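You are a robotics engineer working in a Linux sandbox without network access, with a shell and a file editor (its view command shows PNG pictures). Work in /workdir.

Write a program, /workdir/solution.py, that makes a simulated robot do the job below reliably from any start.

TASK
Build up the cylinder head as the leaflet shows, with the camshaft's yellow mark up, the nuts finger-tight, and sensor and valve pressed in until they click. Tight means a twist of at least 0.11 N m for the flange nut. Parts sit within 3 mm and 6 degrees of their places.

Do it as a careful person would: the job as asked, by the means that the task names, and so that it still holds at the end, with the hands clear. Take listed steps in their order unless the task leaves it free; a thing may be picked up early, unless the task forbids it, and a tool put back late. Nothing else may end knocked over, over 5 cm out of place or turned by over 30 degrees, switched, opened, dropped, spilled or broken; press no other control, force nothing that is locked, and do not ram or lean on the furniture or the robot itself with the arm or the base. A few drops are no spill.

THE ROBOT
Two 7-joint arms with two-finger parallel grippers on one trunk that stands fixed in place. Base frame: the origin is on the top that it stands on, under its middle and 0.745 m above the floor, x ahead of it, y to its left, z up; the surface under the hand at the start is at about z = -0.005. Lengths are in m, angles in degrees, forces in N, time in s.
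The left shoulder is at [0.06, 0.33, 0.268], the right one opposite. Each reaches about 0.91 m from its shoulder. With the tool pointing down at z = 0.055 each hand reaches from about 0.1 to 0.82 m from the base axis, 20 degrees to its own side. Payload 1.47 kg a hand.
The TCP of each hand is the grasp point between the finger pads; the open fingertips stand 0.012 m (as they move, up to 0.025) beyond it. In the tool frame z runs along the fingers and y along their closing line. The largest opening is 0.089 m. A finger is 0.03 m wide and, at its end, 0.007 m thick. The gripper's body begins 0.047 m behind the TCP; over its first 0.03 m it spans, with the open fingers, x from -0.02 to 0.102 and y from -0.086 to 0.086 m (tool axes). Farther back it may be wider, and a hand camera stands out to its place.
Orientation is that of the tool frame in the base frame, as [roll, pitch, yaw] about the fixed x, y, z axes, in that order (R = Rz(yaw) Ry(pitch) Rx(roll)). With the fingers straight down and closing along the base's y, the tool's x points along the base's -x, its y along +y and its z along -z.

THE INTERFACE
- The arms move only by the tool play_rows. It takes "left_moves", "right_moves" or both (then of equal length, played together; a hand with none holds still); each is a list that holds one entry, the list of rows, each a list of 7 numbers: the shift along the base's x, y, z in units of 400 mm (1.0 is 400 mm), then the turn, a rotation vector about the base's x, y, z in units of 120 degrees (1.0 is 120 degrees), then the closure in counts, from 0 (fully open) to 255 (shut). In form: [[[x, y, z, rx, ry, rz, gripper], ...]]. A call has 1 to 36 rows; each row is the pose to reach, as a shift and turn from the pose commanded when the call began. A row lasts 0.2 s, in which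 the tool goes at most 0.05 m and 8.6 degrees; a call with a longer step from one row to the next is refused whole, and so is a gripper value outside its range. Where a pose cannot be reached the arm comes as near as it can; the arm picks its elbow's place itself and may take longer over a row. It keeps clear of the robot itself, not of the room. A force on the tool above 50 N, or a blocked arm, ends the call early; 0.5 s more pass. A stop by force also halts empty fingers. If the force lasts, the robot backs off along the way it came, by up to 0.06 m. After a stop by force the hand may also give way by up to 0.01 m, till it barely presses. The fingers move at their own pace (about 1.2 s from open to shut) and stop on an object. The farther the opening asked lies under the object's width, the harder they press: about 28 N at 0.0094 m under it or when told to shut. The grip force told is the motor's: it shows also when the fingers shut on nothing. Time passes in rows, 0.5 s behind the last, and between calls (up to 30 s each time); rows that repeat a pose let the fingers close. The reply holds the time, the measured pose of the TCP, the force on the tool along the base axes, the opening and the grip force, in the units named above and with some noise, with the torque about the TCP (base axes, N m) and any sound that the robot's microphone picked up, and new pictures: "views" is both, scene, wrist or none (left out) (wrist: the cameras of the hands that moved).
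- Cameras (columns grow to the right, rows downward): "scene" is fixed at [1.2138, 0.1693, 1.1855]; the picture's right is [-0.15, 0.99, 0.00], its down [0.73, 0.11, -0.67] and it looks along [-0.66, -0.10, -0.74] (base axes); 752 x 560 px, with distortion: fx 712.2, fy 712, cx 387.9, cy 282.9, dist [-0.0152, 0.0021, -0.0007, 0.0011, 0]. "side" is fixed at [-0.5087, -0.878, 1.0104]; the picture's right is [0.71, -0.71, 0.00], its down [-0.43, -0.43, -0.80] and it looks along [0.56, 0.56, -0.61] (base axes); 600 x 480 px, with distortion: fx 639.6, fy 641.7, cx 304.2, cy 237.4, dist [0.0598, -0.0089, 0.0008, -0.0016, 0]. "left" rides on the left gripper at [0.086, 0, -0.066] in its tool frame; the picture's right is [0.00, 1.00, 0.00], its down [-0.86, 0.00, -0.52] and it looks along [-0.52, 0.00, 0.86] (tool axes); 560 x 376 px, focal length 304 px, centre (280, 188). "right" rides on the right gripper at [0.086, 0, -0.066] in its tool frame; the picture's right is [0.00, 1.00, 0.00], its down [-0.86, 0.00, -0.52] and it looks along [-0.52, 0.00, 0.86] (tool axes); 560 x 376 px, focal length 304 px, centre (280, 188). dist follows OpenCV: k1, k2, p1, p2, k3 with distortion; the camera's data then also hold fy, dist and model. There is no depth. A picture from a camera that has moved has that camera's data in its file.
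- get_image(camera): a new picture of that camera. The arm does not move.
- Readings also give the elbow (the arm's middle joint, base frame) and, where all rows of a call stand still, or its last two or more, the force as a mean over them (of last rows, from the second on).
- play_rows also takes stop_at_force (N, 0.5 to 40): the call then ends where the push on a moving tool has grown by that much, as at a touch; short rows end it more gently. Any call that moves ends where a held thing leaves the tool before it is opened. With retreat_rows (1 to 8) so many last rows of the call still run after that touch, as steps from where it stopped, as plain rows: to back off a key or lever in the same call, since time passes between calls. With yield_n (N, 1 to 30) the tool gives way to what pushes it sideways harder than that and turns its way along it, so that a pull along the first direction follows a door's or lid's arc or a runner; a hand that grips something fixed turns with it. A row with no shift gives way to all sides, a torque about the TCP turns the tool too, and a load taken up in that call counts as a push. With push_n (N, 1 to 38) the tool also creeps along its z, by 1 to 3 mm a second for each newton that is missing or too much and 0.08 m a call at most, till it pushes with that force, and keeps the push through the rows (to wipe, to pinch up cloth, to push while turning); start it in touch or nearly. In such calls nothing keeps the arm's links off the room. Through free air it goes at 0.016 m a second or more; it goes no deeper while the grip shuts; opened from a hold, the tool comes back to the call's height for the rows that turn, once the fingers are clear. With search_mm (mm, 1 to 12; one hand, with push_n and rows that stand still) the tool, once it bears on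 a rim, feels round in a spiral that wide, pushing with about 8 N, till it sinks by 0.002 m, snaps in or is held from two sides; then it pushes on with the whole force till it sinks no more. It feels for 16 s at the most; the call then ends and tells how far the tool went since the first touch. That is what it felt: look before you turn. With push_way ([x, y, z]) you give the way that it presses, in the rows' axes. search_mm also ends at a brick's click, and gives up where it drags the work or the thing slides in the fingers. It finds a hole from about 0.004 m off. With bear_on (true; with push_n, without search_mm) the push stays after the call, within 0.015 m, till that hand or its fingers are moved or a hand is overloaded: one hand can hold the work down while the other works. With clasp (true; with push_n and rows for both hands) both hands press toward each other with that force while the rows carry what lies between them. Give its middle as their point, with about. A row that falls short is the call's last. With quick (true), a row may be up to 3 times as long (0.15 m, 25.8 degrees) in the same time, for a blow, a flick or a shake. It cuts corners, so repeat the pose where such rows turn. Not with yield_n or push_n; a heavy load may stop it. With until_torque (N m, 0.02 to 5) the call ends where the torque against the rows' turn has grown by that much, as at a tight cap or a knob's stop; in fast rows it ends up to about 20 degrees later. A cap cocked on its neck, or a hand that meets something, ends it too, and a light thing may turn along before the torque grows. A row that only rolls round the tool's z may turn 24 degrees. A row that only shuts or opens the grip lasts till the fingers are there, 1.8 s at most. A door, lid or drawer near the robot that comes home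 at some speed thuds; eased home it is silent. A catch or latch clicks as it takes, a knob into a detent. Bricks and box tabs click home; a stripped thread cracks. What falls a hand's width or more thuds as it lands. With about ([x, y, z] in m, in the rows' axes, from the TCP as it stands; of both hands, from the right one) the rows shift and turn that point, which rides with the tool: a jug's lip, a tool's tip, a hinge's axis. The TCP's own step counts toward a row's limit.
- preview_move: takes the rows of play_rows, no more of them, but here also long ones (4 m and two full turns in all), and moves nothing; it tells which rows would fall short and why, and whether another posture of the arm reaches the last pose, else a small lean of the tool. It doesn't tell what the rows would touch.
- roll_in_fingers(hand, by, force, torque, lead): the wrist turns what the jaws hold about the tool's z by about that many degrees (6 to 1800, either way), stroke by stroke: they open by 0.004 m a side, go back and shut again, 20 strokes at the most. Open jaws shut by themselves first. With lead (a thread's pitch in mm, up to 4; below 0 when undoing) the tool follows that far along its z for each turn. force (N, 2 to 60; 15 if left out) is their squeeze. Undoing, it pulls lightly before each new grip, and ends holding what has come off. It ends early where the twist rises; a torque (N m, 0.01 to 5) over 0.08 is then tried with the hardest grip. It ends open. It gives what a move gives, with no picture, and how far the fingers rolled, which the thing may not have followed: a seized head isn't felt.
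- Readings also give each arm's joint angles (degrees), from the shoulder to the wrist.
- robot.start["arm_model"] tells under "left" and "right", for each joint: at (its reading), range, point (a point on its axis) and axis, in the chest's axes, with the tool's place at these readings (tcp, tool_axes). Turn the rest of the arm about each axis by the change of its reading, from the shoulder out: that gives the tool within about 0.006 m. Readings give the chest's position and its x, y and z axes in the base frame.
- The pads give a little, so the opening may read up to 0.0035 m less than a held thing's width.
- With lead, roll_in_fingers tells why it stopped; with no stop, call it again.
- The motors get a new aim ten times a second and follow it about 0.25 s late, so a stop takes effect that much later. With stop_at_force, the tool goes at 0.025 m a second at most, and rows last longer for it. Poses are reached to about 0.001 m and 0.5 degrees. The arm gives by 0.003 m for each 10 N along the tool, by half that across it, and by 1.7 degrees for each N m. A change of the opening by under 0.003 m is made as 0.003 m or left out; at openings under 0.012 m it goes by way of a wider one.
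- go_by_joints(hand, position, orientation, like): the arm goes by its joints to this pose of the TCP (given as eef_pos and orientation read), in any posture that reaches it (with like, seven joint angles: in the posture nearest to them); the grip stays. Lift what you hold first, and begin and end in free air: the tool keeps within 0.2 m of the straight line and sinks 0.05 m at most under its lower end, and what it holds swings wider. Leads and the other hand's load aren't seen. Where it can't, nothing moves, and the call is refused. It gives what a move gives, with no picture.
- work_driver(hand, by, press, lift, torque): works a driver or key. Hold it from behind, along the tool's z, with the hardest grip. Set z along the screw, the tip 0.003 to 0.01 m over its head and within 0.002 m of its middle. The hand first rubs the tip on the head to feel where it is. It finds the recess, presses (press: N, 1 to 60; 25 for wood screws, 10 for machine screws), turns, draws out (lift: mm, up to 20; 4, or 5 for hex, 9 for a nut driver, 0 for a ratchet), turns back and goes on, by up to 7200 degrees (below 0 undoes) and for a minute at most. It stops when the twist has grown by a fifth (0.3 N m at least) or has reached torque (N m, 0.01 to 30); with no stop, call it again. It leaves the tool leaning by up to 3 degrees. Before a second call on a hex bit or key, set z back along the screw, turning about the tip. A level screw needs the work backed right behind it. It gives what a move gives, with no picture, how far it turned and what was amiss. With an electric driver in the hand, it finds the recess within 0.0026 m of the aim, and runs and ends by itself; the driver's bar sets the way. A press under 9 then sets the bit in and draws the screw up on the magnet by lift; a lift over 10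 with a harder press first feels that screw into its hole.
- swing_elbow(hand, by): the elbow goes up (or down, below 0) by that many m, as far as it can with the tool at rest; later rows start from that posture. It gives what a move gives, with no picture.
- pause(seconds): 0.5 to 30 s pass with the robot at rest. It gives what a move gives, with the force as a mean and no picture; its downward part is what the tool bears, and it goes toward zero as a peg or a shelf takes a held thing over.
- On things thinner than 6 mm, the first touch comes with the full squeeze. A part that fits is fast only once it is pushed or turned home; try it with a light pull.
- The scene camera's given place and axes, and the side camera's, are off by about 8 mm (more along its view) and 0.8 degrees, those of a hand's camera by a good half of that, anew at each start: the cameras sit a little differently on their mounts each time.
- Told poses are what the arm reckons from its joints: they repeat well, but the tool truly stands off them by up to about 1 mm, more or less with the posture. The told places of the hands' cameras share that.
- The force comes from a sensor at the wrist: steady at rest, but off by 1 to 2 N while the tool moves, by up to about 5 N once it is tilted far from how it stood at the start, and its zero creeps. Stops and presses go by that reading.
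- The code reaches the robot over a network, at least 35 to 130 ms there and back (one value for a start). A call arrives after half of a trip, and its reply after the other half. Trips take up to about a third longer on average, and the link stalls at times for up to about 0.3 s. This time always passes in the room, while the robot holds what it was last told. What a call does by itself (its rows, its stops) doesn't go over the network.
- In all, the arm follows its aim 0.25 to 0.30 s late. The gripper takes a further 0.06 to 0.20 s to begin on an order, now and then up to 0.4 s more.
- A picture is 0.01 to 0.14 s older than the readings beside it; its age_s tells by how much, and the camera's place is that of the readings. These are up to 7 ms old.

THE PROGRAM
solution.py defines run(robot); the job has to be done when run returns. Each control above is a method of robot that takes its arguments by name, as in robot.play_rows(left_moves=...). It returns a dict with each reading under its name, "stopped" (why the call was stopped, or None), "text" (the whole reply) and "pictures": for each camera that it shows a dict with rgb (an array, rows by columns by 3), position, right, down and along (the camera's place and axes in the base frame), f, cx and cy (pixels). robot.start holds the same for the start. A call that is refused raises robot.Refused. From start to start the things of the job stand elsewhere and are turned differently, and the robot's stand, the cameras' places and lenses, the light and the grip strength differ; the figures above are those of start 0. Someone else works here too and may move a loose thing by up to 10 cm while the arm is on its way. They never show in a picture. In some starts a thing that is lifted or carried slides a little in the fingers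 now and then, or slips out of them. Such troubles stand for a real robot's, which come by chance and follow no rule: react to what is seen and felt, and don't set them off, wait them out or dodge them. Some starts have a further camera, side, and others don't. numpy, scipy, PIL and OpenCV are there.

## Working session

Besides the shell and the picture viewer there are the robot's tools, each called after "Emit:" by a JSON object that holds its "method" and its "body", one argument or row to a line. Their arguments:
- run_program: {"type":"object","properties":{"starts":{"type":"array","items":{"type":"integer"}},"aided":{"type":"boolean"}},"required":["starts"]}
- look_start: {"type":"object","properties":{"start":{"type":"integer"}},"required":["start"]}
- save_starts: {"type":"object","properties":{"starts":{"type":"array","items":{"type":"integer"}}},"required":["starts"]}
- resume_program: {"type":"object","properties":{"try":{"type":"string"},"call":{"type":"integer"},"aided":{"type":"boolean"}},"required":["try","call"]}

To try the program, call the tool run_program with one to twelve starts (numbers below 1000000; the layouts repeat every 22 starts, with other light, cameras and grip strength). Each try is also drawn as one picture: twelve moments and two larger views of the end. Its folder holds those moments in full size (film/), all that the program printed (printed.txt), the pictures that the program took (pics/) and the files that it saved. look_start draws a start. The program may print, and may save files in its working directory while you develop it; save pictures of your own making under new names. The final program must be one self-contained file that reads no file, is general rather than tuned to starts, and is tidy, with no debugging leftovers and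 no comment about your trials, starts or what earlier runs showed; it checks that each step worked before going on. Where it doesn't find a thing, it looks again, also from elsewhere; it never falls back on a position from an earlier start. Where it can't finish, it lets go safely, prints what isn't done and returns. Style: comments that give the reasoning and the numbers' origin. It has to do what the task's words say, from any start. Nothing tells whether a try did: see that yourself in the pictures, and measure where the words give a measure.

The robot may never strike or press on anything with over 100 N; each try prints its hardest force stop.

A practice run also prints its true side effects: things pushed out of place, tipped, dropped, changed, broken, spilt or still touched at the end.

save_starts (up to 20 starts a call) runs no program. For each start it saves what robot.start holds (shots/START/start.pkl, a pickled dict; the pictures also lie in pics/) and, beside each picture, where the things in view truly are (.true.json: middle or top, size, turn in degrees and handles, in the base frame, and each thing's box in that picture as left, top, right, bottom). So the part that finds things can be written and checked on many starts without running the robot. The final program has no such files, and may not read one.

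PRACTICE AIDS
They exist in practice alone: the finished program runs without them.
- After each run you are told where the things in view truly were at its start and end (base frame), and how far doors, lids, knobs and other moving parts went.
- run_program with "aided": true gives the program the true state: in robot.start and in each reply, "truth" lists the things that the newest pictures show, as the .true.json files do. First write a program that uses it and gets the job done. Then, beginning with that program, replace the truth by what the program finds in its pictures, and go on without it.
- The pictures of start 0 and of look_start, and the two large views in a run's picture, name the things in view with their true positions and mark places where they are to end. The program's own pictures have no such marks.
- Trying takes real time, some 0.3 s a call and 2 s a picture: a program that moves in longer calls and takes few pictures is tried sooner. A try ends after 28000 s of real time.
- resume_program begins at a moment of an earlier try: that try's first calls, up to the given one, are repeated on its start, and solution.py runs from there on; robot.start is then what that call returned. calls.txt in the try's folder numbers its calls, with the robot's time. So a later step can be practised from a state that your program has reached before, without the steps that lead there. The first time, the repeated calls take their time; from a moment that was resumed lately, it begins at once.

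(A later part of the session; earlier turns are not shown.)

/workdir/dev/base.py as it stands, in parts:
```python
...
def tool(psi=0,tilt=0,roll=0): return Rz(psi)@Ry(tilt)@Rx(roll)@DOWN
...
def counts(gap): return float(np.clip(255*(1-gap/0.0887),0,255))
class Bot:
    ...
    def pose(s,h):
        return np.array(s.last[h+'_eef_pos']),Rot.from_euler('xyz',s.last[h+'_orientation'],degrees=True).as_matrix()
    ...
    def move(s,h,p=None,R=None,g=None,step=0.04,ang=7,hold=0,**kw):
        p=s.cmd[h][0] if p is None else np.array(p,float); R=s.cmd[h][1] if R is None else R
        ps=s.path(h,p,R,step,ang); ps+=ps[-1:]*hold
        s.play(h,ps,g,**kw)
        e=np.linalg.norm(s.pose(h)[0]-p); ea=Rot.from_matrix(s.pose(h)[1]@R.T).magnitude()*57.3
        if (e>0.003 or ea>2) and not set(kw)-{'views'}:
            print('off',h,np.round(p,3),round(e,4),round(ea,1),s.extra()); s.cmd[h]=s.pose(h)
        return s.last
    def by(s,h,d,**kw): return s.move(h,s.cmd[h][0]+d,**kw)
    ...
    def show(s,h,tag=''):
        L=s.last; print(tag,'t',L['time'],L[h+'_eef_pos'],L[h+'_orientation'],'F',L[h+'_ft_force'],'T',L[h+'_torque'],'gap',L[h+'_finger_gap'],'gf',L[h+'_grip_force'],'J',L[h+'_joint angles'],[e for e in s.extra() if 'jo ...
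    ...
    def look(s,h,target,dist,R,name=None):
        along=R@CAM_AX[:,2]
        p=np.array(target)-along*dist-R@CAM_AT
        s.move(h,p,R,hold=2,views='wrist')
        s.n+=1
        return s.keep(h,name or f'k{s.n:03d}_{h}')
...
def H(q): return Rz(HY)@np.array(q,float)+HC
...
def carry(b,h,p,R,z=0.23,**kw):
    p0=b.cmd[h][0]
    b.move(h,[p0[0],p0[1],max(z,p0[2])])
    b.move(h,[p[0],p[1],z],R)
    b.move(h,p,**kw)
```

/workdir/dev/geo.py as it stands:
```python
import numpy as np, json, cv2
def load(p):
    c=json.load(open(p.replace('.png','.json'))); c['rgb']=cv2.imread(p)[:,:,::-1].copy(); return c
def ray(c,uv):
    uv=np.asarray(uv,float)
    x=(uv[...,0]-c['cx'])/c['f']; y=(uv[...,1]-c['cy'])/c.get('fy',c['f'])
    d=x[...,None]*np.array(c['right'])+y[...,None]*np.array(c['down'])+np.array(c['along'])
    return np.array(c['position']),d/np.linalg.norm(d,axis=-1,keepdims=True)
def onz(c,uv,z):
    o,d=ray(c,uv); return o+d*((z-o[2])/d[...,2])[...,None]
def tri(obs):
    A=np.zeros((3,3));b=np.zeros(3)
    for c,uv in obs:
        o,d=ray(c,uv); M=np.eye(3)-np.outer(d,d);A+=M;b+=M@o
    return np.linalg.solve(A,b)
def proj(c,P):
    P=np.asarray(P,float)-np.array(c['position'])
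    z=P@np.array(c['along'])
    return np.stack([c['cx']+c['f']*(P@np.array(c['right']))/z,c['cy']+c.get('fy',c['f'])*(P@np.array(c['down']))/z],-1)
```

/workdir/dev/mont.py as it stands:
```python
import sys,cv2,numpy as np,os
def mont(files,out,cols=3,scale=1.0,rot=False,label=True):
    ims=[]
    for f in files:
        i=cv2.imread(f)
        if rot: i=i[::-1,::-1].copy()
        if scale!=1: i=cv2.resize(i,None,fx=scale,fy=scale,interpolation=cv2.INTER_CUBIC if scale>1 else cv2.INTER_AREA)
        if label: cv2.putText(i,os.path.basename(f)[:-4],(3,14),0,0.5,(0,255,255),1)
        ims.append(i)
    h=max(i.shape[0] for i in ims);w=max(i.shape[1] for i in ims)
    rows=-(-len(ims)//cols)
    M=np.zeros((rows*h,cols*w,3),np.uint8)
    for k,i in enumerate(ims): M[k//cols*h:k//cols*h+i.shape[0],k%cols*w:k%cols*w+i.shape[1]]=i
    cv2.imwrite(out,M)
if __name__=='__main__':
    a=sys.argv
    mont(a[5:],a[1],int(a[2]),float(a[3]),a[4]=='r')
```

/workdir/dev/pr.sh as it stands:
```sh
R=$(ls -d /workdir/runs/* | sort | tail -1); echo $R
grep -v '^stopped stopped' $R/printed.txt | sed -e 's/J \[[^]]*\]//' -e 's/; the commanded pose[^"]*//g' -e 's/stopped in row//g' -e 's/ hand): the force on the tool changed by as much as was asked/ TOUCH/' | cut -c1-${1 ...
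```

View /workdir/start0/pics/000_scene.png

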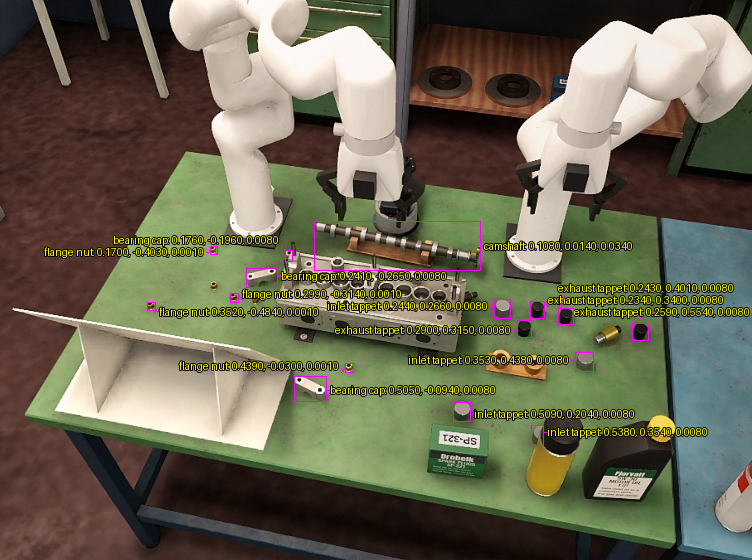

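```bash
cd /workdir && ls runs/009_start0 runs/009_start0/pics runs/008_start0 | head -80; bash dev/pr.sh; cat dev/hm.py; cat dev/ba.py
```

```text
runs/008_start0:
all.json
all.png
calls.txt
cam0.json
cam0.png
cam1.json
cam1.png
cam2.json
cam2.png
film
film.png
pics
printed.txt
solution.py

runs/009_start0:
calls.txt
cam0.0475_0.json
cam0.0475_0.png
cam0.0475_0b.png
film
film.png
pics
printed.txt
solution.py

runs/009_start0/pics:
129_left.json
129_left.png
136_left.json
136_left.png
145_left.json
145_left.png
/workdir/runs/009_start0
down t 235.5 [0.1127, 0.0527, 0.0491] [179.8, -0.3, -95.7] F [0.6, 0.0, 0.4] T [0.0, 0.1, 0.0] gap 0.0496 gf 0.1  []
grip t 237.6 [0.1128, 0.0526, 0.0491] [179.8, -0.3, -95.7] F [0.9, -0.1, 0.6] T [0.02, 0.06, 0.0] gap 0.0303 gf 27.4  []
lifted t 239.9 [0.1128, 0.0527, 0.0887] [179.9, 0.1, -95.7] F [0.5, 0.3, -7.2] T [0.16, 0.05, 0.0] gap 0.0303 gf 27.6  []
[([0.108, 0.014, 0.074], -96.0, 1)]
later t 262.2 [0.1124, 0.0529, 0.0887] [179.9, 0.0, -95.7] F [1.0, 0.7, -6.9] T [0.11, 0.12, 0.0] gap 0.0303 gf 27.6  []
Traceback (most recent call last):
  File "solution.py", line 106, in run
    b.last=robot.pause(seconds=15); b.show(h,'later'); b.snap(h,f'cam{s}_{tilt}b'); print(cam(b))
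                                                       ~~~~~~^^^^^^^^^^^^^^^^^^^^^
  File "solution.py", line 66, in snap
    s.last=s.r.get_image(camera=h); return s.keep(h,name)
                                           ~~~~~~^^^^^^^^
  File "solution.py", line 73, in keep
    d[a+'_pos']=s.last[a+'_eef_pos']; d[a+'_ori']=s.last[a+'_orientation']; d[a+'_gap']=s.last[a+'_finger_gap'];d[a+'_J']=s.last[a+'_joint angles']
                ~~~~~~^^^^^^^^^^^^^^
KeyError: 'left_eef_pos'
import sys; sys.path.insert(0,'/workdir/dev')
from ba import *
E,ctr,yaw=pickle.load(open('/workdir/dev/ba0.pkl','rb'))
RH=Rot.from_euler('z',yaw).as_matrix()
H=lambda q:np.asarray(q,float)@RH.T+ctr
BOLT=np.array([[x,y,0] for x in(-.042,.042) for y in(-.145,-.045,.045,.145)])
def views():
    V=[load(f) for f in sorted(glob.glob('/workdir/runs/005_start0/k0*.png'))[:22]]
    out=[]
    for c in V:
        c=fix(c,E[c['hand']])
        o=[(p,*disc(c,p,search=0.003)) for p in H(BOLT)];o=[x for x in o if x[2]>0.85]
        s=least_squares(lambda e:np.concatenate([proj(fix(c,e),p)-uv for p,uv,_ in o]+[e[:3]*200,e[3:]*100]),np.zeros(6),x_scale=0.001)
        out.append(fix(c,s.x))
    return out
def edges(V,curve,x0,sign,rounds=(3,2,1.5),thr=6,free=None):
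    # curve(x)-> points (n,3), and points shifted outward; sign: +1 brighter outward, -1 darker, 0 either
    x=np.array(x0,float)
    for w in rounds:
        obs=[]
        for c in V:
            G=c.setdefault('g',c['rgb'].astype(np.float32).mean(2))
            P,T=curve(x);uv=proj(c,H(P));t=proj(c,H(P+T*1e-4))-uv;n=np.c_[t[:,1],-t[:,0]];n/=np.linalg.norm(n,axis=1,keepdims=True)
            s=np.arange(-w-0.5,w+0.51,0.25)
            q=(uv[:,None]+s[None,:,None]*n[:,None]).astype(np.float32)
            I=cv2.remap(G,q[...,0],q[...,1],cv2.INTER_CUBIC,borderValue=0)
            D=I[:,4:]-I[:,:-4];D=np.abs(D) if sign==0 else D*sign
            k=D.argmax(1);ok=(D.max(1)>thr)&(k>0)&(k<D.shape[1]-1)
            obs.append((c,ok,n,uv+n*s[2:-2][k][:,None]))
        def res(x_):
            P,_=curve(x_);return np.concatenate([((proj(c,H(P))-m)*n).sum(1)[ok] for c,ok,n,m in obs]+[(x_-x)*20])
        r=least_squares(res,x,loss='cauchy',f_scale=0.3,x_scale=0.001);x=r.x
    return x,len(r.fun),np.median(np.abs(r.fun)).round(2)
th=np.linspace(0,2*np.pi,48,endpoint=False)
def circ(x): return np.c_[x[0]+x[3]*np.cos(th),x[1]+x[3]*np.sin(th),x[2]+0*th],np.c_[-np.sin(th),np.cos(th),0*th]
def ortho(V,z,xr,yr,res=0.00025):
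    X,Y=np.meshgrid(np.arange(*xr,res),np.arange(*yr,res),indexing='ij')
    A=[]
    for c in V:
        uv=proj(c,H(np.stack([X,Y,0*X+z],-1))).astype(np.float32)
        I=cv2.remap(c['rgb'].astype(np.float32),uv[...,0],uv[...,1],cv2.INTER_CUBIC,borderValue=(np.nan,)*3);A.append(I)
    return np.nan_to_num(np.nanmedian(A,0)).clip(0,255).astype(np.uint8)
if __name__=='__main__':
    V=views()
    for y,r in((-.139,.014),(-.103,.016),(-.067,.016),(-.031,.014),(.029,.014),(.065,.016),(.101,.016),(.135,.014)):
        print('bore in',edges(V,circ,[0,y,.016,r],-1,rounds=(4,3,2,1.5,1.5)))
    print('boss',edges(V,circ,[-.043,-.085,.019,.008],-1,rounds=(4,3,2,1.5)),edges(V,circ,[-.043,.077,.019,.0055],-1,rounds=(4,3,2,1.5)))
    print('bolt',edges(V,circ,[-.042,.045,0,.0045],-1))
    cv2.imwrite('/workdir/v/a.png',np.vstack([ortho(V,z,(-.07,.07),(-.2,.2)) for z in (0,0.016)]+[ortho(V,z,(-.04,.04),(-.2,.2)) for z in (0.044,0.077)])[:,:,::-1])
import sys; sys.path.insert(0,'/workdir/dev')
from geo import *
import glob,pickle
from scipy.spatial.transform import Rotation as Rot
from scipy.optimize import least_squares
from scipy import ndimage as ni
np.set_printoptions(precision=4,suppress=True,linewidth=150)
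def fix(c,e):
    A=np.array([c['right'],c['down'],c['along']]).T
    U,_,V=np.linalg.svd(A);A=U@V
    B=A@Rot.from_rotvec(e[3:6]).as_matrix()
    d=dict(c);d['position']=np.array(c['position'])+A@e[:3];d['right'],d['down'],d['along']=B.T
    if len(e)>6: d['f']=c['f']*(1+e[6]); d['cx']=c['cx']+e[7]; d['cy']=c['cy']+e[8]
    return d
def patch(c,ctr,half,res,img=None):
    g=np.arange(-half,half+1e-9,res);X,Y=np.meshgrid(g,g,indexing='ij')
    uv=proj(c,np.stack([X+ctr[0],Y+ctr[1],0*X+ctr[2]],-1)).astype(np.float32)
    img=c['rgb'].astype(np.float32).mean(2) if img is None else img
    return cv2.remap(img,uv[...,0],uv[...,1],cv2.INTER_LINEAR,borderValue=0),g
def disc(c,ctr,rad=0.0045,search=0.008):
    res=0.00025
    P,g=patch(c,ctr,search+0.009,res)
    k=np.arange(-32,33)*res;r=np.hypot(*np.meshgrid(k,k))
    T=np.clip((r-rad)/0.0008,-1,1).astype(np.float32);M=(r<0.008).astype(np.float32)
    S=np.nan_to_num(cv2.matchTemplate(P,T,cv2.TM_CCOEFF_NORMED,mask=M),posinf=0,neginf=0)
    i,j=np.unravel_index(S.argmax(),S.shape)
    if min(i,j)==0 or max(i,j)==S.shape[0]-1: return None,0
    s=lambda a,b,c_:0.5*(a-c_)/(a-2*b+c_)
    di=s(*S[i-1:i+2,j]);dj=s(*S[i,j-1:j+2])
    return proj(c,[ctr[0]+g[0]+(i+32+di)*res,ctr[1]+g[0]+(j+32+dj)*res,ctr[2]]),S.max()
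if __name__=='__main__':
    V=[load(f) for f in sorted(glob.glob('/workdir/runs/005_start0/k0*.png'))[:22]]
    a=np.radians(-2.7);R=np.array([[np.cos(a),-np.sin(a),0],[np.sin(a),np.cos(a),0],[0,0,1]])
    P=np.array([[x,y,0] for x in(-.042,.042) for y in(-.143,-.044,.044,.143)])@R.T+[.308,-.011,.094]
    E={h:np.zeros(6) for h in('left','right')}
    for it in range(3):
        obs=[]
        for n,c in enumerate(V):
            for k,p in enumerate(P):
                uv,s=disc(fix(c,E[c['hand']]),p,search=0.009 if it==0 else 0.003)
                if s>0.85: obs.append((n,k,uv))
        def res(x):
            e={'left':x[:6],'right':x[6:12]};Q=x[12:].reshape(-1,3)
            C=[fix(c,e[c['hand']]) for c in V]
            return np.concatenate([proj(C[n],Q[k])-uv for n,k,uv in obs]+[x[:12]*10])
        s=least_squares(res,np.r_[E['left'],E['right'],P.ravel()],loss='soft_l1',f_scale=0.5,x_scale=0.001)
        E={'left':s.x[:6],'right':s.x[6:12]};P=s.x[12:].reshape(-1,3)
        print(len(obs),np.sqrt(np.mean(s.fun**2)),E)
    print(P)
    r=s.fun[:-12].reshape(-1,2)
    for n in range(len(V)):
        m=[i for i,o in enumerate(obs) if o[0]==n]; print(n,len(m),r[m].mean(0),r[m].std(0))
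    ctr=P.mean(0); yaw=np.arctan2(-(P[3,0]+P[7,0]-P[0,0]-P[4,0]),P[3,1]+P[7,1]-P[0,1]-P[4,1])
    R=Rot.from_euler('z',yaw).as_matrix(); print(ctr,np.degrees(yaw));print((P-ctr)@R)
    pickle.dump((E,ctr,yaw),open('/workdir/dev/ba0.pkl','wb'))
```

```bash
cd /workdir && python - <<'E'
import re
s=open('dev/base.py').read()
s=s.replace("""        s.last=s.r.get_image(camera=h); return s.keep(h,name)
    def keep(s,h,name):
        c=s.last['pictures'][h]""","""        s.img=s.r.get_image(camera=h); return s.keep(h,name,s.img)
    def keep(s,h,name,rep=None):
        c=(rep or s.last)['pictures'][h]""")
open('dev/base.py','w').write(s)
E
cat > dev/x7.py <<'E'
def cam(b):
    return [(t['centre'],t['yaw'],t['tilt']) for t in b.last.get('truth',[]) if t['name']=='camshaft']
def run(robot):
    b=Bot(robot); h='left'
    a=np.array([0.1045,0.9945,0]); mid=np.array([0.108,0.014,0.034])-0.0095*a
    b.g[h]=counts(0.05)
    s=0.0475; R=tool(84)
    P=mid+a*s-[0,0,0.010]-R[:,2]*0.0245
    carry(b,h,P+[0,0,.06],R,hold=2,views='wrist'); b.keep(h,'above')
    b.move(h,P,stop_at_force=5,hold=1); b.show(h,'down')
    b.move(h,g=255,hold=3); b.show(h,'grip')
    b.by(h,[0,0,.04],step=0.01,hold=2); b.show(h,'lifted')
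    b.move(h,[*P[:2],0.23],step=0.02,hold=1)
    R=tool(90+HY)
    T=H([0,s,0.042])+[0,0,0.0145]
    b.move(h,[*T[:2],0.23],R,step=0.02,hold=3,views='both'); b.keep(h,'over'); b.show(h,'over'); print(cam(b))
    b.move(h,T+[0,0,0.025],step=0.01,hold=3,views='wrist'); b.keep(h,'near'); b.show(h,'near')
    # the other hand watches from the sprocket's far side
    b.move(h,T-[0,0,0.004],stop_at_force=5,hold=1,step=0.003,views='wrist'); b.keep(h,'touch'); b.show(h,f'touch (expect {T[2]:.4f})'); print(cam(b))
    b.last=robot.pause(seconds=1); b.show(h,'rest')
    b.move(h,hold=6,push_n=4,push_way=[0,0,-1],views='wrist'); b.show(h,'pushed'); print(cam(b))
    b.move(h,g=counts(.045),hold=2); b.show(h,'open')
    b.by(h,[0,0,.08],views='wrist',hold=2); b.keep(h,'after'); print(cam(b))
    b.look(h,H([0,0.1,0.04]),0.22,tool(0,31),'top1'); print(cam(b))
    b.look(h,H([0,-0.1,0.04]),0.22,tool(0,31),'top2')
    b.move(h,[0.35,0.2,0.3],tool(90,0))
    b.look(h,H([0,0.19,0.04]),0.18,tool(90,-10),'end1')
    b.move(h,[0.35,0.3,0.3],tool(0,0))
    b.look(h,H([0,0.1,0.04]),0.22,tool(0,-10),'side1')
    b.move(h,[0.35,0.3,0.3],tool(0,0),views='scene')
E
cat dev/base.py dev/x7.py > solution.py
```

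```text
(no output)
```

Emit:
{"method": "resume_program", "body": {
  "try": "runs/008_start0",
  "call": 101,
  "aided": true
}}

```text
start 0: the program ran to its end; ended at 278 s after 21 calls; force stops 0; side effects: none; picture: runs/010_start0/film.png
truly, at the start (base frame, m): exhaust tappet middle [0.234, 0.34, 0.008], turned -69.0 degrees; inlet tappet middle [0.353, 0.438, 0.008], turned -10.0 degrees; inlet tappet middle [0.509, 0.204, 0.008], turned 87.0 degrees; exhaust tappet middle [0.29, 0.315, 0.008], turned 175.0 degrees; exhaust tappet middle [0.259, 0.554, 0.008], turned -17.0 degrees; inlet tappet middle [0.538, 0.354, 0.008], turned 62.0 degrees; inlet tappet middle [0.244, 0.266, 0.008], turned 120.0 degrees; exhaust tappet middle [0.243, 0.401, 0.008], turned -116.0 degrees; camshaft middle [0.108, 0.014, 0.034], turned -96.0 degrees; bearing cap middle [0.505, -0.094, 0.008], turned 160.0 degrees; bearing cap middle [0.176, -0.196, 0.008], turned 164.0 degrees; bearing cap middle [0.241, -0.265, 0.008], turned -153.0 degrees; flange nut middle [0.439, -0.03, 0.001], turned -34.0 degrees; flange nut middle [0.352, -0.484, 0.001], turned -48.0 degrees; flange nut middle [0.17, -0.403, 0.001], turned 45.0 degrees; flange nut middle [0.299, -0.314, 0.001], turned -20.0 degrees
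truly, at the end (base frame, m): exhaust tappet middle [0.313, 0.133, 0.106], turned -72.0 degrees; inlet tappet middle [0.303, -0.105, 0.106], turned -11.0 degrees; inlet tappet middle [0.305, -0.069, 0.106], turned 84.0 degrees; exhaust tappet middle [0.309, 0.026, 0.106], turned 172.0 degrees; exhaust tappet middle [0.301, -0.141, 0.106], turned -16.0 degrees; inlet tappet middle [0.346, 0.198, 0.009], turned -152.0 degrees; inlet tappet middle [0.312, 0.097, 0.106], turned 118.0 degrees; exhaust tappet middle [0.306, -0.034, 0.106], turned -123.0 degrees; camshaft middle [0.308, 0.005, 0.135], turned -93.0 degrees; bearing cap middle [0.505, -0.094, 0.008], turned 160.0 degrees; bearing cap middle [0.176, -0.196, 0.008], turned 164.0 degrees; bearing cap middle [0.241, -0.265, 0.008], turned -153.0 degrees; flange nut middle [0.439, -0.03, 0.001], turned -34.0 degrees; flange nut middle [0.352, -0.484, 0.001], turned -48.0 degrees; flange nut middle [0.17, -0.403, 0.001], turned 45.0 degrees; flange nut middle [0.299, -0.314, 0.001], turned -20.0 degrees
down t 235.5 [0.1123, 0.0521, 0.0489] [-179.9, -0.2, -95.6] F [0.8, 0.3, 0.2] T [-0.04, 0.13, 0.0] gap 0.0496 gf 0.2 J [75.2, -14.0, 4.8, 166.8, 2.4, 26.9, -17.9] []
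grip t 237.6 [0.1124, 0.0524, 0.0487] [-179.9, -0.2, -95.6] F [1.5, 0.0, 0.4] T [-0.05, 0.1, 0.01] gap 0.0303 gf 27.9 J [75.2, -13.9, 4.8, 166.8, 2.4, 26.9, -17.9] []
lifted t 239.5 [0.1123, 0.053, 0.089] [-179.9, 0.2, -95.6] F [0.3, 0.4, -7.4] T [0.14, 0.03, 0.0] gap 0.0303 gf 27.6 J [77.5, -22.8, 2.2, 164.8, 1.1, 38.1, -17.0] []
over t 245.3 [0.3106, 0.0441, 0.2301] [-179.9, -0.2, -92.4] F [1.0, 0.0, -7.1] T [0.2, 0.14, 0.0] gap 0.0303 gf 27.9 J [66.4, -18.1, -16.3, 134.3, -5.5, 62.9, -39.0] []
[([0.308, 0.005, 0.215], -93.0, 0)]
near t 247.8 [0.3101, 0.0442, 0.1755] [-179.9, -0.2, -92.4] F [0.8, 0.4, -7.0] T [0.15, 0.11, 0.01] gap 0.0303 gf 27.7 J [65.9, -14.2, -16.6, 140.4, -4.9, 53.1, -39.7] []
stopped stopped in row 11 (left hand): the force on the tool changed by as much as was asked; the commanded pose now lies on the row's line, as far along as the tool got
touch (expect 0.1500) t 250.6 [0.3104, 0.0439, 0.1496] [-179.9, -0.4, -92.3] F [0.5, 0.0, -5.3] T [0.1, 0.11, 0.06] gap 0.0303 gf 28.4 J [65.7, -11.5, -16.8, 142.6, -4.2, 48.1, -40.2] ["stopped in row 11 (left hand): the force on the tool changed by as much as was asked; the commanded pose now lies on the row's line, as far along as the tool got"]
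[([0.308, 0.004, 0.135], -93.0, 0)]
rest t 252.3 [0.3104, 0.0439, 0.1496] [-179.9, -0.4, -92.3] F [0.5, 0.3, -5.5] T [0.13, 0.11, 0.08] gap 0.0303 gf 27.9 J [65.7, -11.5, -16.8, 142.6, -4.2, 48.1, -40.2] []
pushed t 254.4 [0.3104, 0.0439, 0.1496] [-179.9, -0.4, -92.3] F [0.7, -0.1, -2.7] T [0.11, 0.13, 0.08] gap 0.0303 gf 27.9 J [65.7, -11.5, -16.7, 142.6, -4.2, 48.1, -40.2] []
[([0.308, 0.004, 0.135], -93.0, 0)]
open t 256.9 [0.3102, 0.0442, 0.1495] [-179.9, -0.4, -92.3] F [0.8, 0.4, 0.3] T [-0.05, 0.12, 0.01] gap 0.0452 gf 0.0 J [65.6, -11.6, -16.7, 142.7, -4.1, 48.1, -40.3] []
[([0.308, 0.005, 0.135], -93.0, 0)]
[([0.308, 0.005, 0.135], -93.0, 0)]
```

```bash
cd /workdir && R=runs/010_start0; python dev/mont.py v/a.png 3 1.0 n $R/above.png $R/over.png $R/near.png $R/touch.png $R/after.png $R/top1.png $R/top2.png $R/end1.png $R/side1.png
```

```text
(no output)
```

View /workdir/v/a.png

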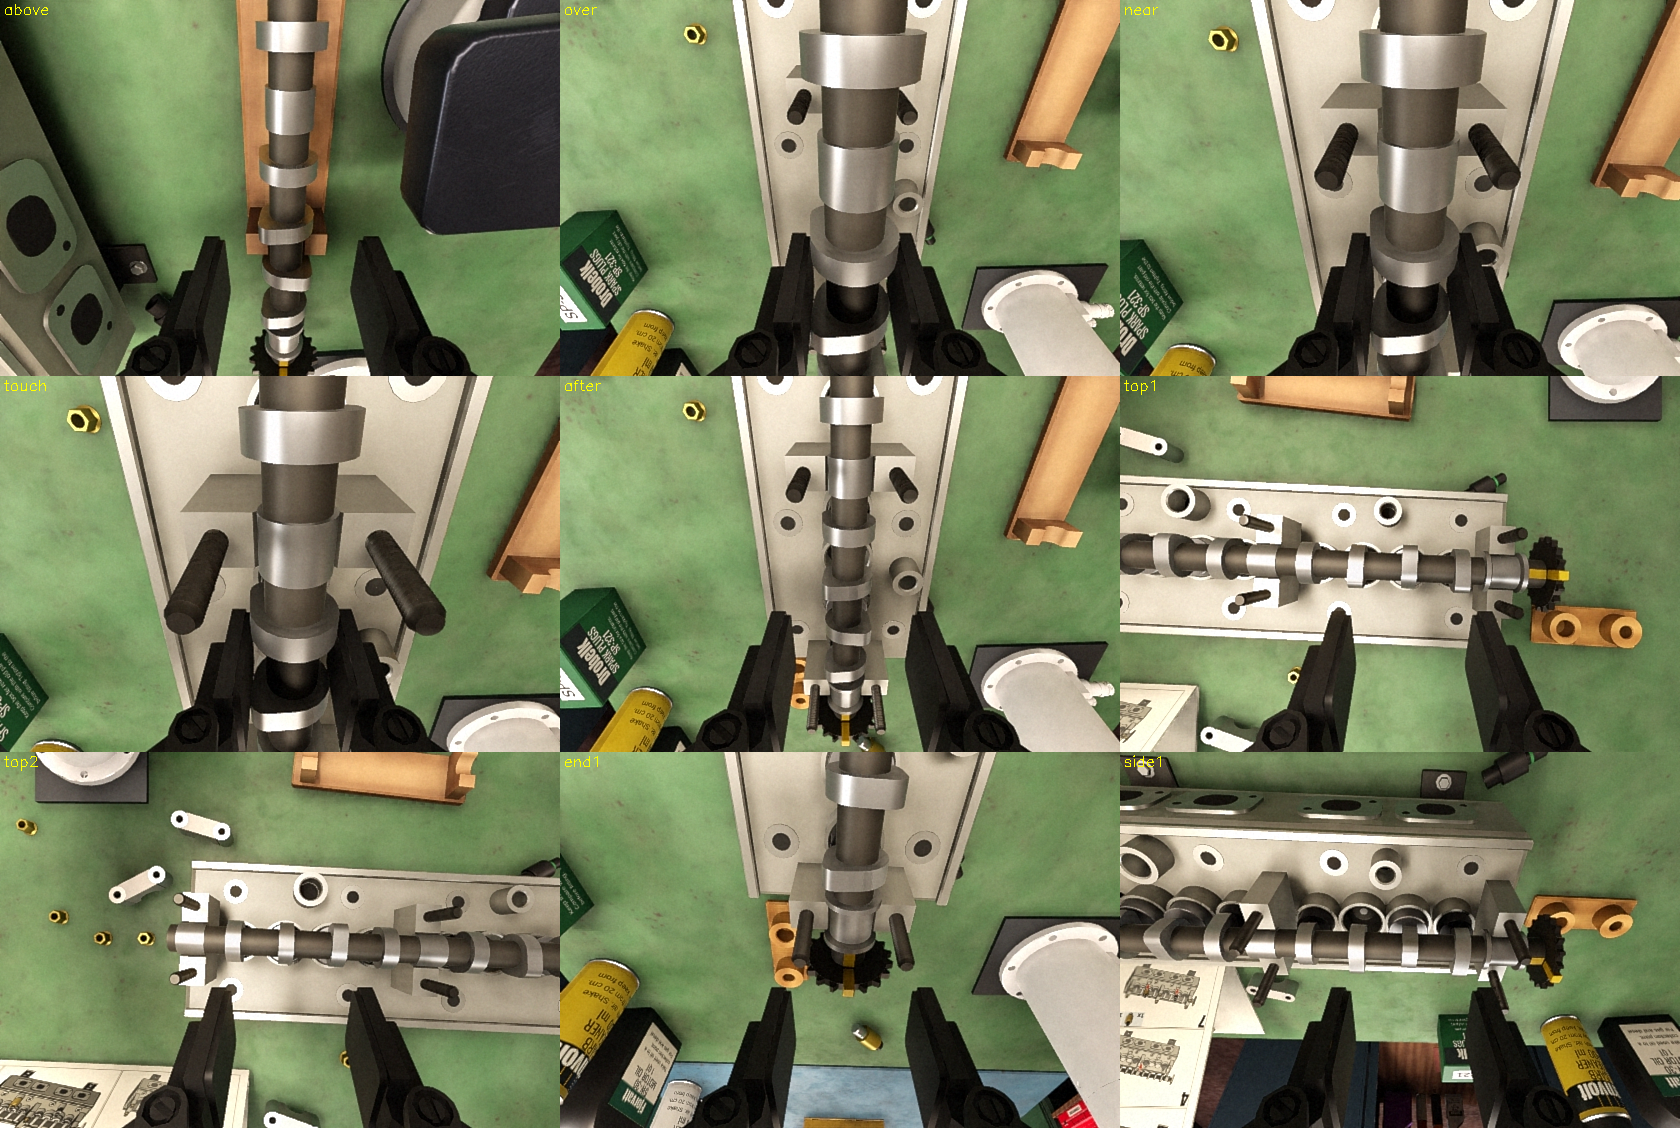

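```bash
cd /workdir && tail -4 runs/010_start0/calls.txt | cut -c1-200
cat > dev/x8.py <<'E'
def tr(b,n):
    return [(t['centre'],t['yaw'],t['tilt']) for t in b.last.get('truth',[]) if t['name']==n]
def run(robot):
    b=Bot(robot); h='right'
    b.move('left',[0.3,0.42,0.35],tool(0))
    caps=[((0.241,-0.265),-153,-.167),((0.176,-0.196),164,0),((0.505,-0.094),160,.167)]
    for k,(p,yaw,y) in enumerate(caps):
        # closing axis along the cap's short side
        psi=yaw+90
        psi=(psi-90)%180+90
        R=tool(psi); print('psi',psi)
        b.g[h]=counts(0.034)
        P=np.array([*p,TZ+0.026-0.010+0.025])
        carry(b,h,P+[0,0,.04],R,hold=3,views='wrist'); b.keep(h,f'cap{k}_above')
        b.move(h,P,stop_at_force=5,hold=1); b.show(h,'down')
        b.move(h,g=255,hold=1); b.show(h,'grip')
        b.by(h,[0,0,.04],step=0.02,hold=2,views='wrist'); b.keep(h,f'cap{k}_held')
        R=tool(90+HY)
        T=H([0,y,0.042+0.016+0.025])
        carry(b,h,T+[0,0,0.040],R,z=0.26,hold=3,views='wrist'); b.keep(h,f'cap{k}_over'); b.show(h,'over')
        b.move(h,T-[0,0,0.002],stop_at_force=4,hold=1,views='wrist'); b.keep(h,f'cap{k}_touch'); b.show(h,f'touch (expect {T[2]:.4f})'); print(tr(b,'bearing cap'))
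        if b.pose(h)[0][2]>T[2]+0.002:
            b.move(h,hold=1,push_n=6,search_mm=3,push_way=[0,0,-1]); b.show(h,'searched')
        b.move(h,g=counts(0.026),hold=1)
        b.by(h,[0,0,.06],views='wrist',hold=2); b.keep(h,f'cap{k}_after'); print(tr(b,'bearing cap'))
    b.move(h,[0.3,-0.2,0.28])
    b.g[h]=counts(0.03)
    for k,p in enumerate([(0.299,-0.314),(0.439,-0.03)]):
        b.look(h,[*p,0],0.12 if k==0 else 0.22,tool(90,10),f'nut{k}')
        b.by(h,[0,0,.1])
    b.move(h,[0.3,-0.2,0.28])
E
cat dev/base.py dev/x8.py > solution.py
```

```text
119 269.8 s play_rows
120 273.1 s play_rows
121 275.4 s play_rows
122 277.5 s play_rows
```

Emit:
{"method": "resume_program", "body": {
  "try": "runs/010_start0",
  "call": 122,
  "aided": true
}}

```text
start 0: the program ran to its end; ended at 430 s after 53 calls; force stops 1, the hardest at 65 N; side effects: none; picture: runs/011_start0/film.png
truly, at the start (base frame, m): exhaust tappet middle [0.234, 0.34, 0.008], turned -69.0 degrees; inlet tappet middle [0.353, 0.438, 0.008], turned -10.0 degrees; inlet tappet middle [0.509, 0.204, 0.008], turned 87.0 degrees; exhaust tappet middle [0.29, 0.315, 0.008], turned 175.0 degrees; exhaust tappet middle [0.259, 0.554, 0.008], turned -17.0 degrees; inlet tappet middle [0.538, 0.354, 0.008], turned 62.0 degrees; inlet tappet middle [0.244, 0.266, 0.008], turned 120.0 degrees; exhaust tappet middle [0.243, 0.401, 0.008], turned -116.0 degrees; camshaft middle [0.108, 0.014, 0.034], turned -96.0 degrees; bearing cap middle [0.505, -0.094, 0.008], turned 160.0 degrees; bearing cap middle [0.176, -0.196, 0.008], turned 164.0 degrees; bearing cap middle [0.241, -0.265, 0.008], turned -153.0 degrees; flange nut middle [0.439, -0.03, 0.001], turned -34.0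 degrees; flange nut middle [0.352, -0.484, 0.001], turned -48.0 degrees; flange nut middle [0.17, -0.403, 0.001], turned 45.0 degrees; flange nut middle [0.299, -0.314, 0.001], turned -20.0 degrees
truly, at the end (base frame, m): exhaust tappet middle [0.313, 0.133, 0.106], turned -72.0 degrees; inlet tappet middle [0.303, -0.105, 0.106], turned -11.0 degrees; inlet tappet middle [0.305, -0.069, 0.106], turned 84.0 degrees; exhaust tappet middle [0.309, 0.026, 0.106], turned 172.0 degrees; exhaust tappet middle [0.301, -0.141, 0.106], turned -16.0 degrees; inlet tappet middle [0.346, 0.198, 0.009], turned -152.0 degrees; inlet tappet middle [0.312, 0.097, 0.106], turned 119.0 degrees; exhaust tappet middle [0.306, -0.034, 0.106], turned -123.0 degrees; camshaft middle [0.308, 0.005, 0.135], turned -93.0 degrees; bearing cap middle [0.361, 0.133, 0.105], turned 0.0 degrees; bearing cap middle [0.3, -0.003, 0.162], turned -3.0 degrees; bearing cap middle [0.355, -0.266, 0.008], turned 136.0 degrees; flange nut middle [0.439, -0.03, 0.001], turned -34.0 degrees; flange nut middle [0.352, -0.484, 0.001], turned -48.0 degrees; flange nut middle [0.17, -0.403, 0.001], turned 45.0 degrees; flange nut middle [0.299, -0.314, 0.001], turned -20.0 degrees
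nd (1 is at the shoulder); short by 0.004 m and 2.0 degrees)', "right joints allow a turn about the tool's z of: [330.0, -20.0]"]
off right [0.316 0.163 0.216] 0.0649 0.0 ['right hand out of reach, approached as far as the arm can: row 1 (row 1: joint 1 at its end (1 is at the shoulder); short by 0.032 m and 0.0 degrees)', "right joints allow a turn about the tool's z of: [330.0, -20.0]"]
over t 397.2 [0.3447, 0.1248, 0.2605] [179.7, -0.1, -121.7] F [0.7, -0.1, 0.0] T [0.03, 0.08, 0.01] gap 0.018 gf 28.4 J [175.5, -45.2, -91.1, 93.9, -45.0, 86.4, -150.8] ['right hand out of reach, approached as far as the arm can: row 1 (row 1: joint 1 at its end (1 is at the shoulder); short by 0.032 m and 0.0 degrees)']
touch (expect 0.1765) t 398.3 [0.342, 0.1273, 0.2514] [179.8, 0.7, -121.7] F [0.7, 0.1, -0.5] T [-0.01, 0.1, 0.01] gap 0.018 gf 27.7 J [175.2, -49.2, -88.5, 95.3, -49.4, 87.0, -148.0] ['right hand out of reach, approached as far as the arm can: row 1 (row 1: joint 1 at its end (1 is at the shoulder); short by 0.023 m and 0.0 degrees)']
[([0.341, 0.128, 0.223], -32.0, 1), ([0.3, -0.003, 0.162], -3.0, 19), ([0.292, -0.171, 0.159], 175.0, 16)]
stopped stopped in row 2 (right hand): it sank and bears again, or is held from two sides; the commanded pose is now the measured one
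searched t 406.8 [0.3441, 0.129, 0.1745] [-180.0, 0.7, -120.6] F [0.7, 0.5, 0.9] T [-0.03, 0.08, 0.02] gap 0.018 gf 28.1 J [175.2, -53.6, -94.0, 102.4, -55.1, 78.9, -146.3] ['the right tool went since the first touch: [0.0009, 0.0009, -0.0096]', 'stopped in row 2 (right hand): it sank and bears again, or is held from two sides; the commanded pose is now the measured one']
[([0.361, 0.133, 0.105], 0.0, 81), ([0.3, -0.003, 0.162], -3.0, 18), ([0.292, -0.171, 0.159], 175.0, 16)]
off right [ 0.299 -0.284  0.032] 0.0065 1.3 ["right joints allow a turn about the tool's z of: [50.0, -330.0]", 'heard: thud']
off right [ 0.302 -0.282  0.137] 0.0068 0.9 ["right joints allow a turn about the tool's z of: [110.0, -340.0]"]
stopped stopped in row 5 (right hand): the force on the tool passed its limit at 65 N (the readings are from after the stop); the commanded pose is now the measured one
off right [ 0.439 -0.036  0.125] 0.1845 1.5 ["right joints allow a turn about the tool's z of: [50.0, -340.0]", 'stops so far: 1, the hardest at 65 N', 'stopped in row 5 (right hand): the force on the tool passed its limit at 65 N (the readings are from after the stop); the commanded pose is now the measured one']
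```

```bash
cd /workdir && R=runs/011_start0; grep -v '^stopped stopped' $R/printed.txt | cut -c1-300 | head -40; python dev/mont.py v/a.png 3 1.0 n $R/cap0_above.png $R/cap0_held.png $R/cap0_over.png $R/cap0_touch.png $R/cap0_after.png $R/cap1_held.png $R/cap1_over.png $R/cap1_touch.png $R/cap1_after.png $R/nut0.png $R/nut1.png $R/cap2_held.png
```

```text
psi 117
down t 292.6 [0.2408, -0.2651, 0.0361] [-179.9, 0.0, -63.0] F [0.2, -0.1, 0.4] T [0.01, 0.03, 0.01] gap 0.034 gf 0.0 J [66.3, -69.1, -76.2, 178.2, -75.6, 69.5, 127.5] []
grip t 294.1 [0.2407, -0.2651, 0.036] [-179.9, 0.0, -63.0] F [0.4, 0.3, 0.2] T [-0.03, 0.04, 0.0] gap 0.018 gf 27.6 J [66.3, -69.1, -76.2, 178.2, -75.6, 69.4, 127.5] []
over t 300.8 [0.3005, -0.1716, 0.2163] [-179.9, 0.0, -92.4] F [0.2, 0.0, -0.2] T [0.0, 0.04, 0.01] gap 0.018 gf 28.6 J [80.9, -48.2, -39.3, 149.2, -29.6, 73.9, 153.6] []
touch (expect 0.1765) t 302.9 [0.3006, -0.1711, 0.1907] [-179.9, 0.0, -92.4] F [-0.3, -0.3, 1.3] T [0.07, 0.05, 0.02] gap 0.018 gf 27.9 J [80.0, -46.5, -41.3, 152.5, -30.9, 68.9, 153.4] ["stopped in row 2 (right hand): the force on the tool changed by as much as was asked; the commanded pose now lie
[([0.505, -0.094, 0.008], 160.0, 0), ([0.176, -0.196, 0.008], 164.0, 0), ([0.3, -0.171, 0.163], 178.0, 0)]
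searched t 320.2 [0.2978, -0.1711, 0.1904] [-179.7, 0.3, -92.9] F [0.9, -1.6, 5.7] T [0.13, 0.02, -0.02] gap 0.018 gf 27.7 J [74.5, -44.5, -36.7, 153.6, -27.2, 66.7, 150.7] ['the right tool went since the first touch: [-0.0033, -0.0003, -0.0001]']
off right [ 0.298 -0.171  0.25 ] 0.0039 0.7 ["right joints allow a turn about the tool's z of: [100.0, -360.0]"]
[([0.505, -0.094, 0.008], 160.0, 0), ([0.176, -0.196, 0.008], 164.0, 0), ([0.294, -0.172, 0.159], 175.0, 19)]
psi 254
down t 335.6 [0.1756, -0.1963, 0.0361] [179.9, -0.3, 73.9] F [0.4, -0.1, 0.5] T [0.03, 0.05, 0.01] gap 0.034 gf 0.0 J [93.0, -91.8, -84.0, 181.0, -84.1, 91.5, 20.1] []
grip t 337.3 [0.1756, -0.1964, 0.0361] [179.9, -0.3, 73.9] F [0.4, -0.5, 0.3] T [0.07, 0.05, 0.01] gap 0.018 gf 27.7 J [92.9, -91.8, -84.0, 181.1, -84.1, 91.5, 20.1] []
over t 349.1 [0.3082, -0.0046, 0.2168] [-179.9, -0.1, -93.0] F [0.4, 0.0, -0.3] T [0.01, 0.06, 0.01] gap 0.018 gf 28.1 J [163.6, -94.3, -56.9, 122.5, -74.7, 120.1, -158.0] []
touch (expect 0.1765) t 351.2 [0.3088, -0.0042, 0.1909] [-179.9, -0.1, -93.0] F [0.1, 0.0, 0.5] T [0.03, 0.05, 0.0] gap 0.018 gf 27.5 J [160.1, -93.4, -61.5, 125.3, -75.6, 115.2, -159.2] ["stopped in row 2 (right hand): the force on the tool changed by as much as was asked; the commanded pose now li
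[([0.505, -0.094, 0.008], 160.0, 0), ([0.309, -0.004, 0.163], -3.0, 0), ([0.293, -0.172, 0.159], 175.0, 20)]
searched t 368.6 [0.3059, -0.0039, 0.1908] [179.9, 0.1, -93.7] F [0.4, -1.8, 6.0] T [0.1, 0.08, 0.01] gap 0.018 gf 28.0 J [157.6, -89.0, -63.6, 125.9, -72.8, 110.3, -159.4] ['the right tool went since the first touch: [-0.0029, 0.0003, -0.0001]']
[([0.505, -0.094, 0.008], 160.0, 0), ([0.3, -0.003, 0.162], -3.0, 19), ([0.292, -0.171, 0.159], 175.0, 16)]
psi 250
off right [ 0.505 -0.094  0.23 ] 0.0032 0.6 ["right joints allow a turn about the tool's z of: [210.0, -180.0]"]
down t 384.9 [0.5047, -0.0939, 0.036] [-179.9, -0.1, 70.9] F [0.2, -0.3, -0.1] T [0.05, 0.03, 0.02] gap 0.034 gf 0.0 J [140.6, -75.7, -96.0, 114.6, -79.1, 78.7, 2.5] []
grip t 386.6 [0.5048, -0.094, 0.036] [-179.9, -0.1, 70.8] F [0.5, -0.4, 0.2] T [0.06, 0.07, 0.01] gap 0.018 gf 27.8 J [140.6, -75.7, -96.0, 114.6, -79.1, 78.7, 2.5] []
off right [0.316 0.163 0.26 ] 0.0488 29.1 ['right hand out of reach, approached as far as the arm can: row 8 (row 8: joint 1 at its end (1 is at the shoulder); short by 0.004 m and 2.0 degrees)', "right joints allow a turn about the tool's z of: [330.0, -20.0]"]
off right [0.316 0.163 0.216] 0.0649 0.0 ['right hand out of reach, approached as far as the arm can: row 1 (row 1: joint 1 at its end (1 is at the shoulder); short by 0.032 m and 0.0 degrees)', "right joints allow a turn about the tool's z of: [330.0, -20.0]"]
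over t 397.2 [0.3447, 0.1248, 0.2605] [179.7, -0.1, -121.7] F [0.7, -0.1, 0.0] T [0.03, 0.08, 0.01] gap 0.018 gf 28.4 J [175.5, -45.2, -91.1, 93.9, -45.0, 86.4, -150.8] ['right hand out of reach, approached as far as the arm can: row 1 (row 1: joint 1 at its end (1 is at the shoulder); short by 0.03
touch (expect 0.1765) t 398.3 [0.342, 0.1273, 0.2514] [179.8, 0.7, -121.7] F [0.7, 0.1, -0.5] T [-0.01, 0.1, 0.01] gap 0.018 gf 27.7 J [175.2, -49.2, -88.5, 95.3, -49.4, 87.0, -148.0] ['right hand out of reach, approached as far as the arm can: row 1 (row 1: joint 1 at its end (1 is at the shoulder)
[([0.341, 0.128, 0.223], -32.0, 1), ([0.3, -0.003, 0.162], -3.0, 19), ([0.292, -0.171, 0.159], 175.0, 16)]
searched t 406.8 [0.3441, 0.129, 0.1745] [-180.0, 0.7, -120.6] F [0.7, 0.5, 0.9] T [-0.03, 0.08, 0.02] gap 0.018 gf 28.1 J [175.2, -53.6, -94.0, 102.4, -55.1, 78.9, -146.3] ['the right tool went since the first touch: [0.0009, 0.0009, -0.0096]', 'stopped in row 2 (right hand): it sank and bears agai
[([0.361, 0.133, 0.105], 0.0, 81), ([0.3, -0.003, 0.162], -3.0, 18), ([0.292, -0.171, 0.159], 175.0, 16)]
off right [ 0.299 -0.284  0.032] 0.0065 1.3 ["right joints allow a turn about the tool's z of: [50.0, -330.0]", 'heard: thud']
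off right [ 0.302 -0.282  0.137] 0.0068 0.9 ["right joints allow a turn about the tool's z of: [110.0, -340.0]"]
off right [ 0.439 -0.036  0.125] 0.1845 1.5 ["right joints allow a turn about the tool's z of: [50.0, -340.0]", 'stops so far: 1, the hardest at 65 N', 'stopped in row 5 (right hand): the force on the tool passed its limit at 65 N (the readings are from after the stop); the commanded pose is now the
```

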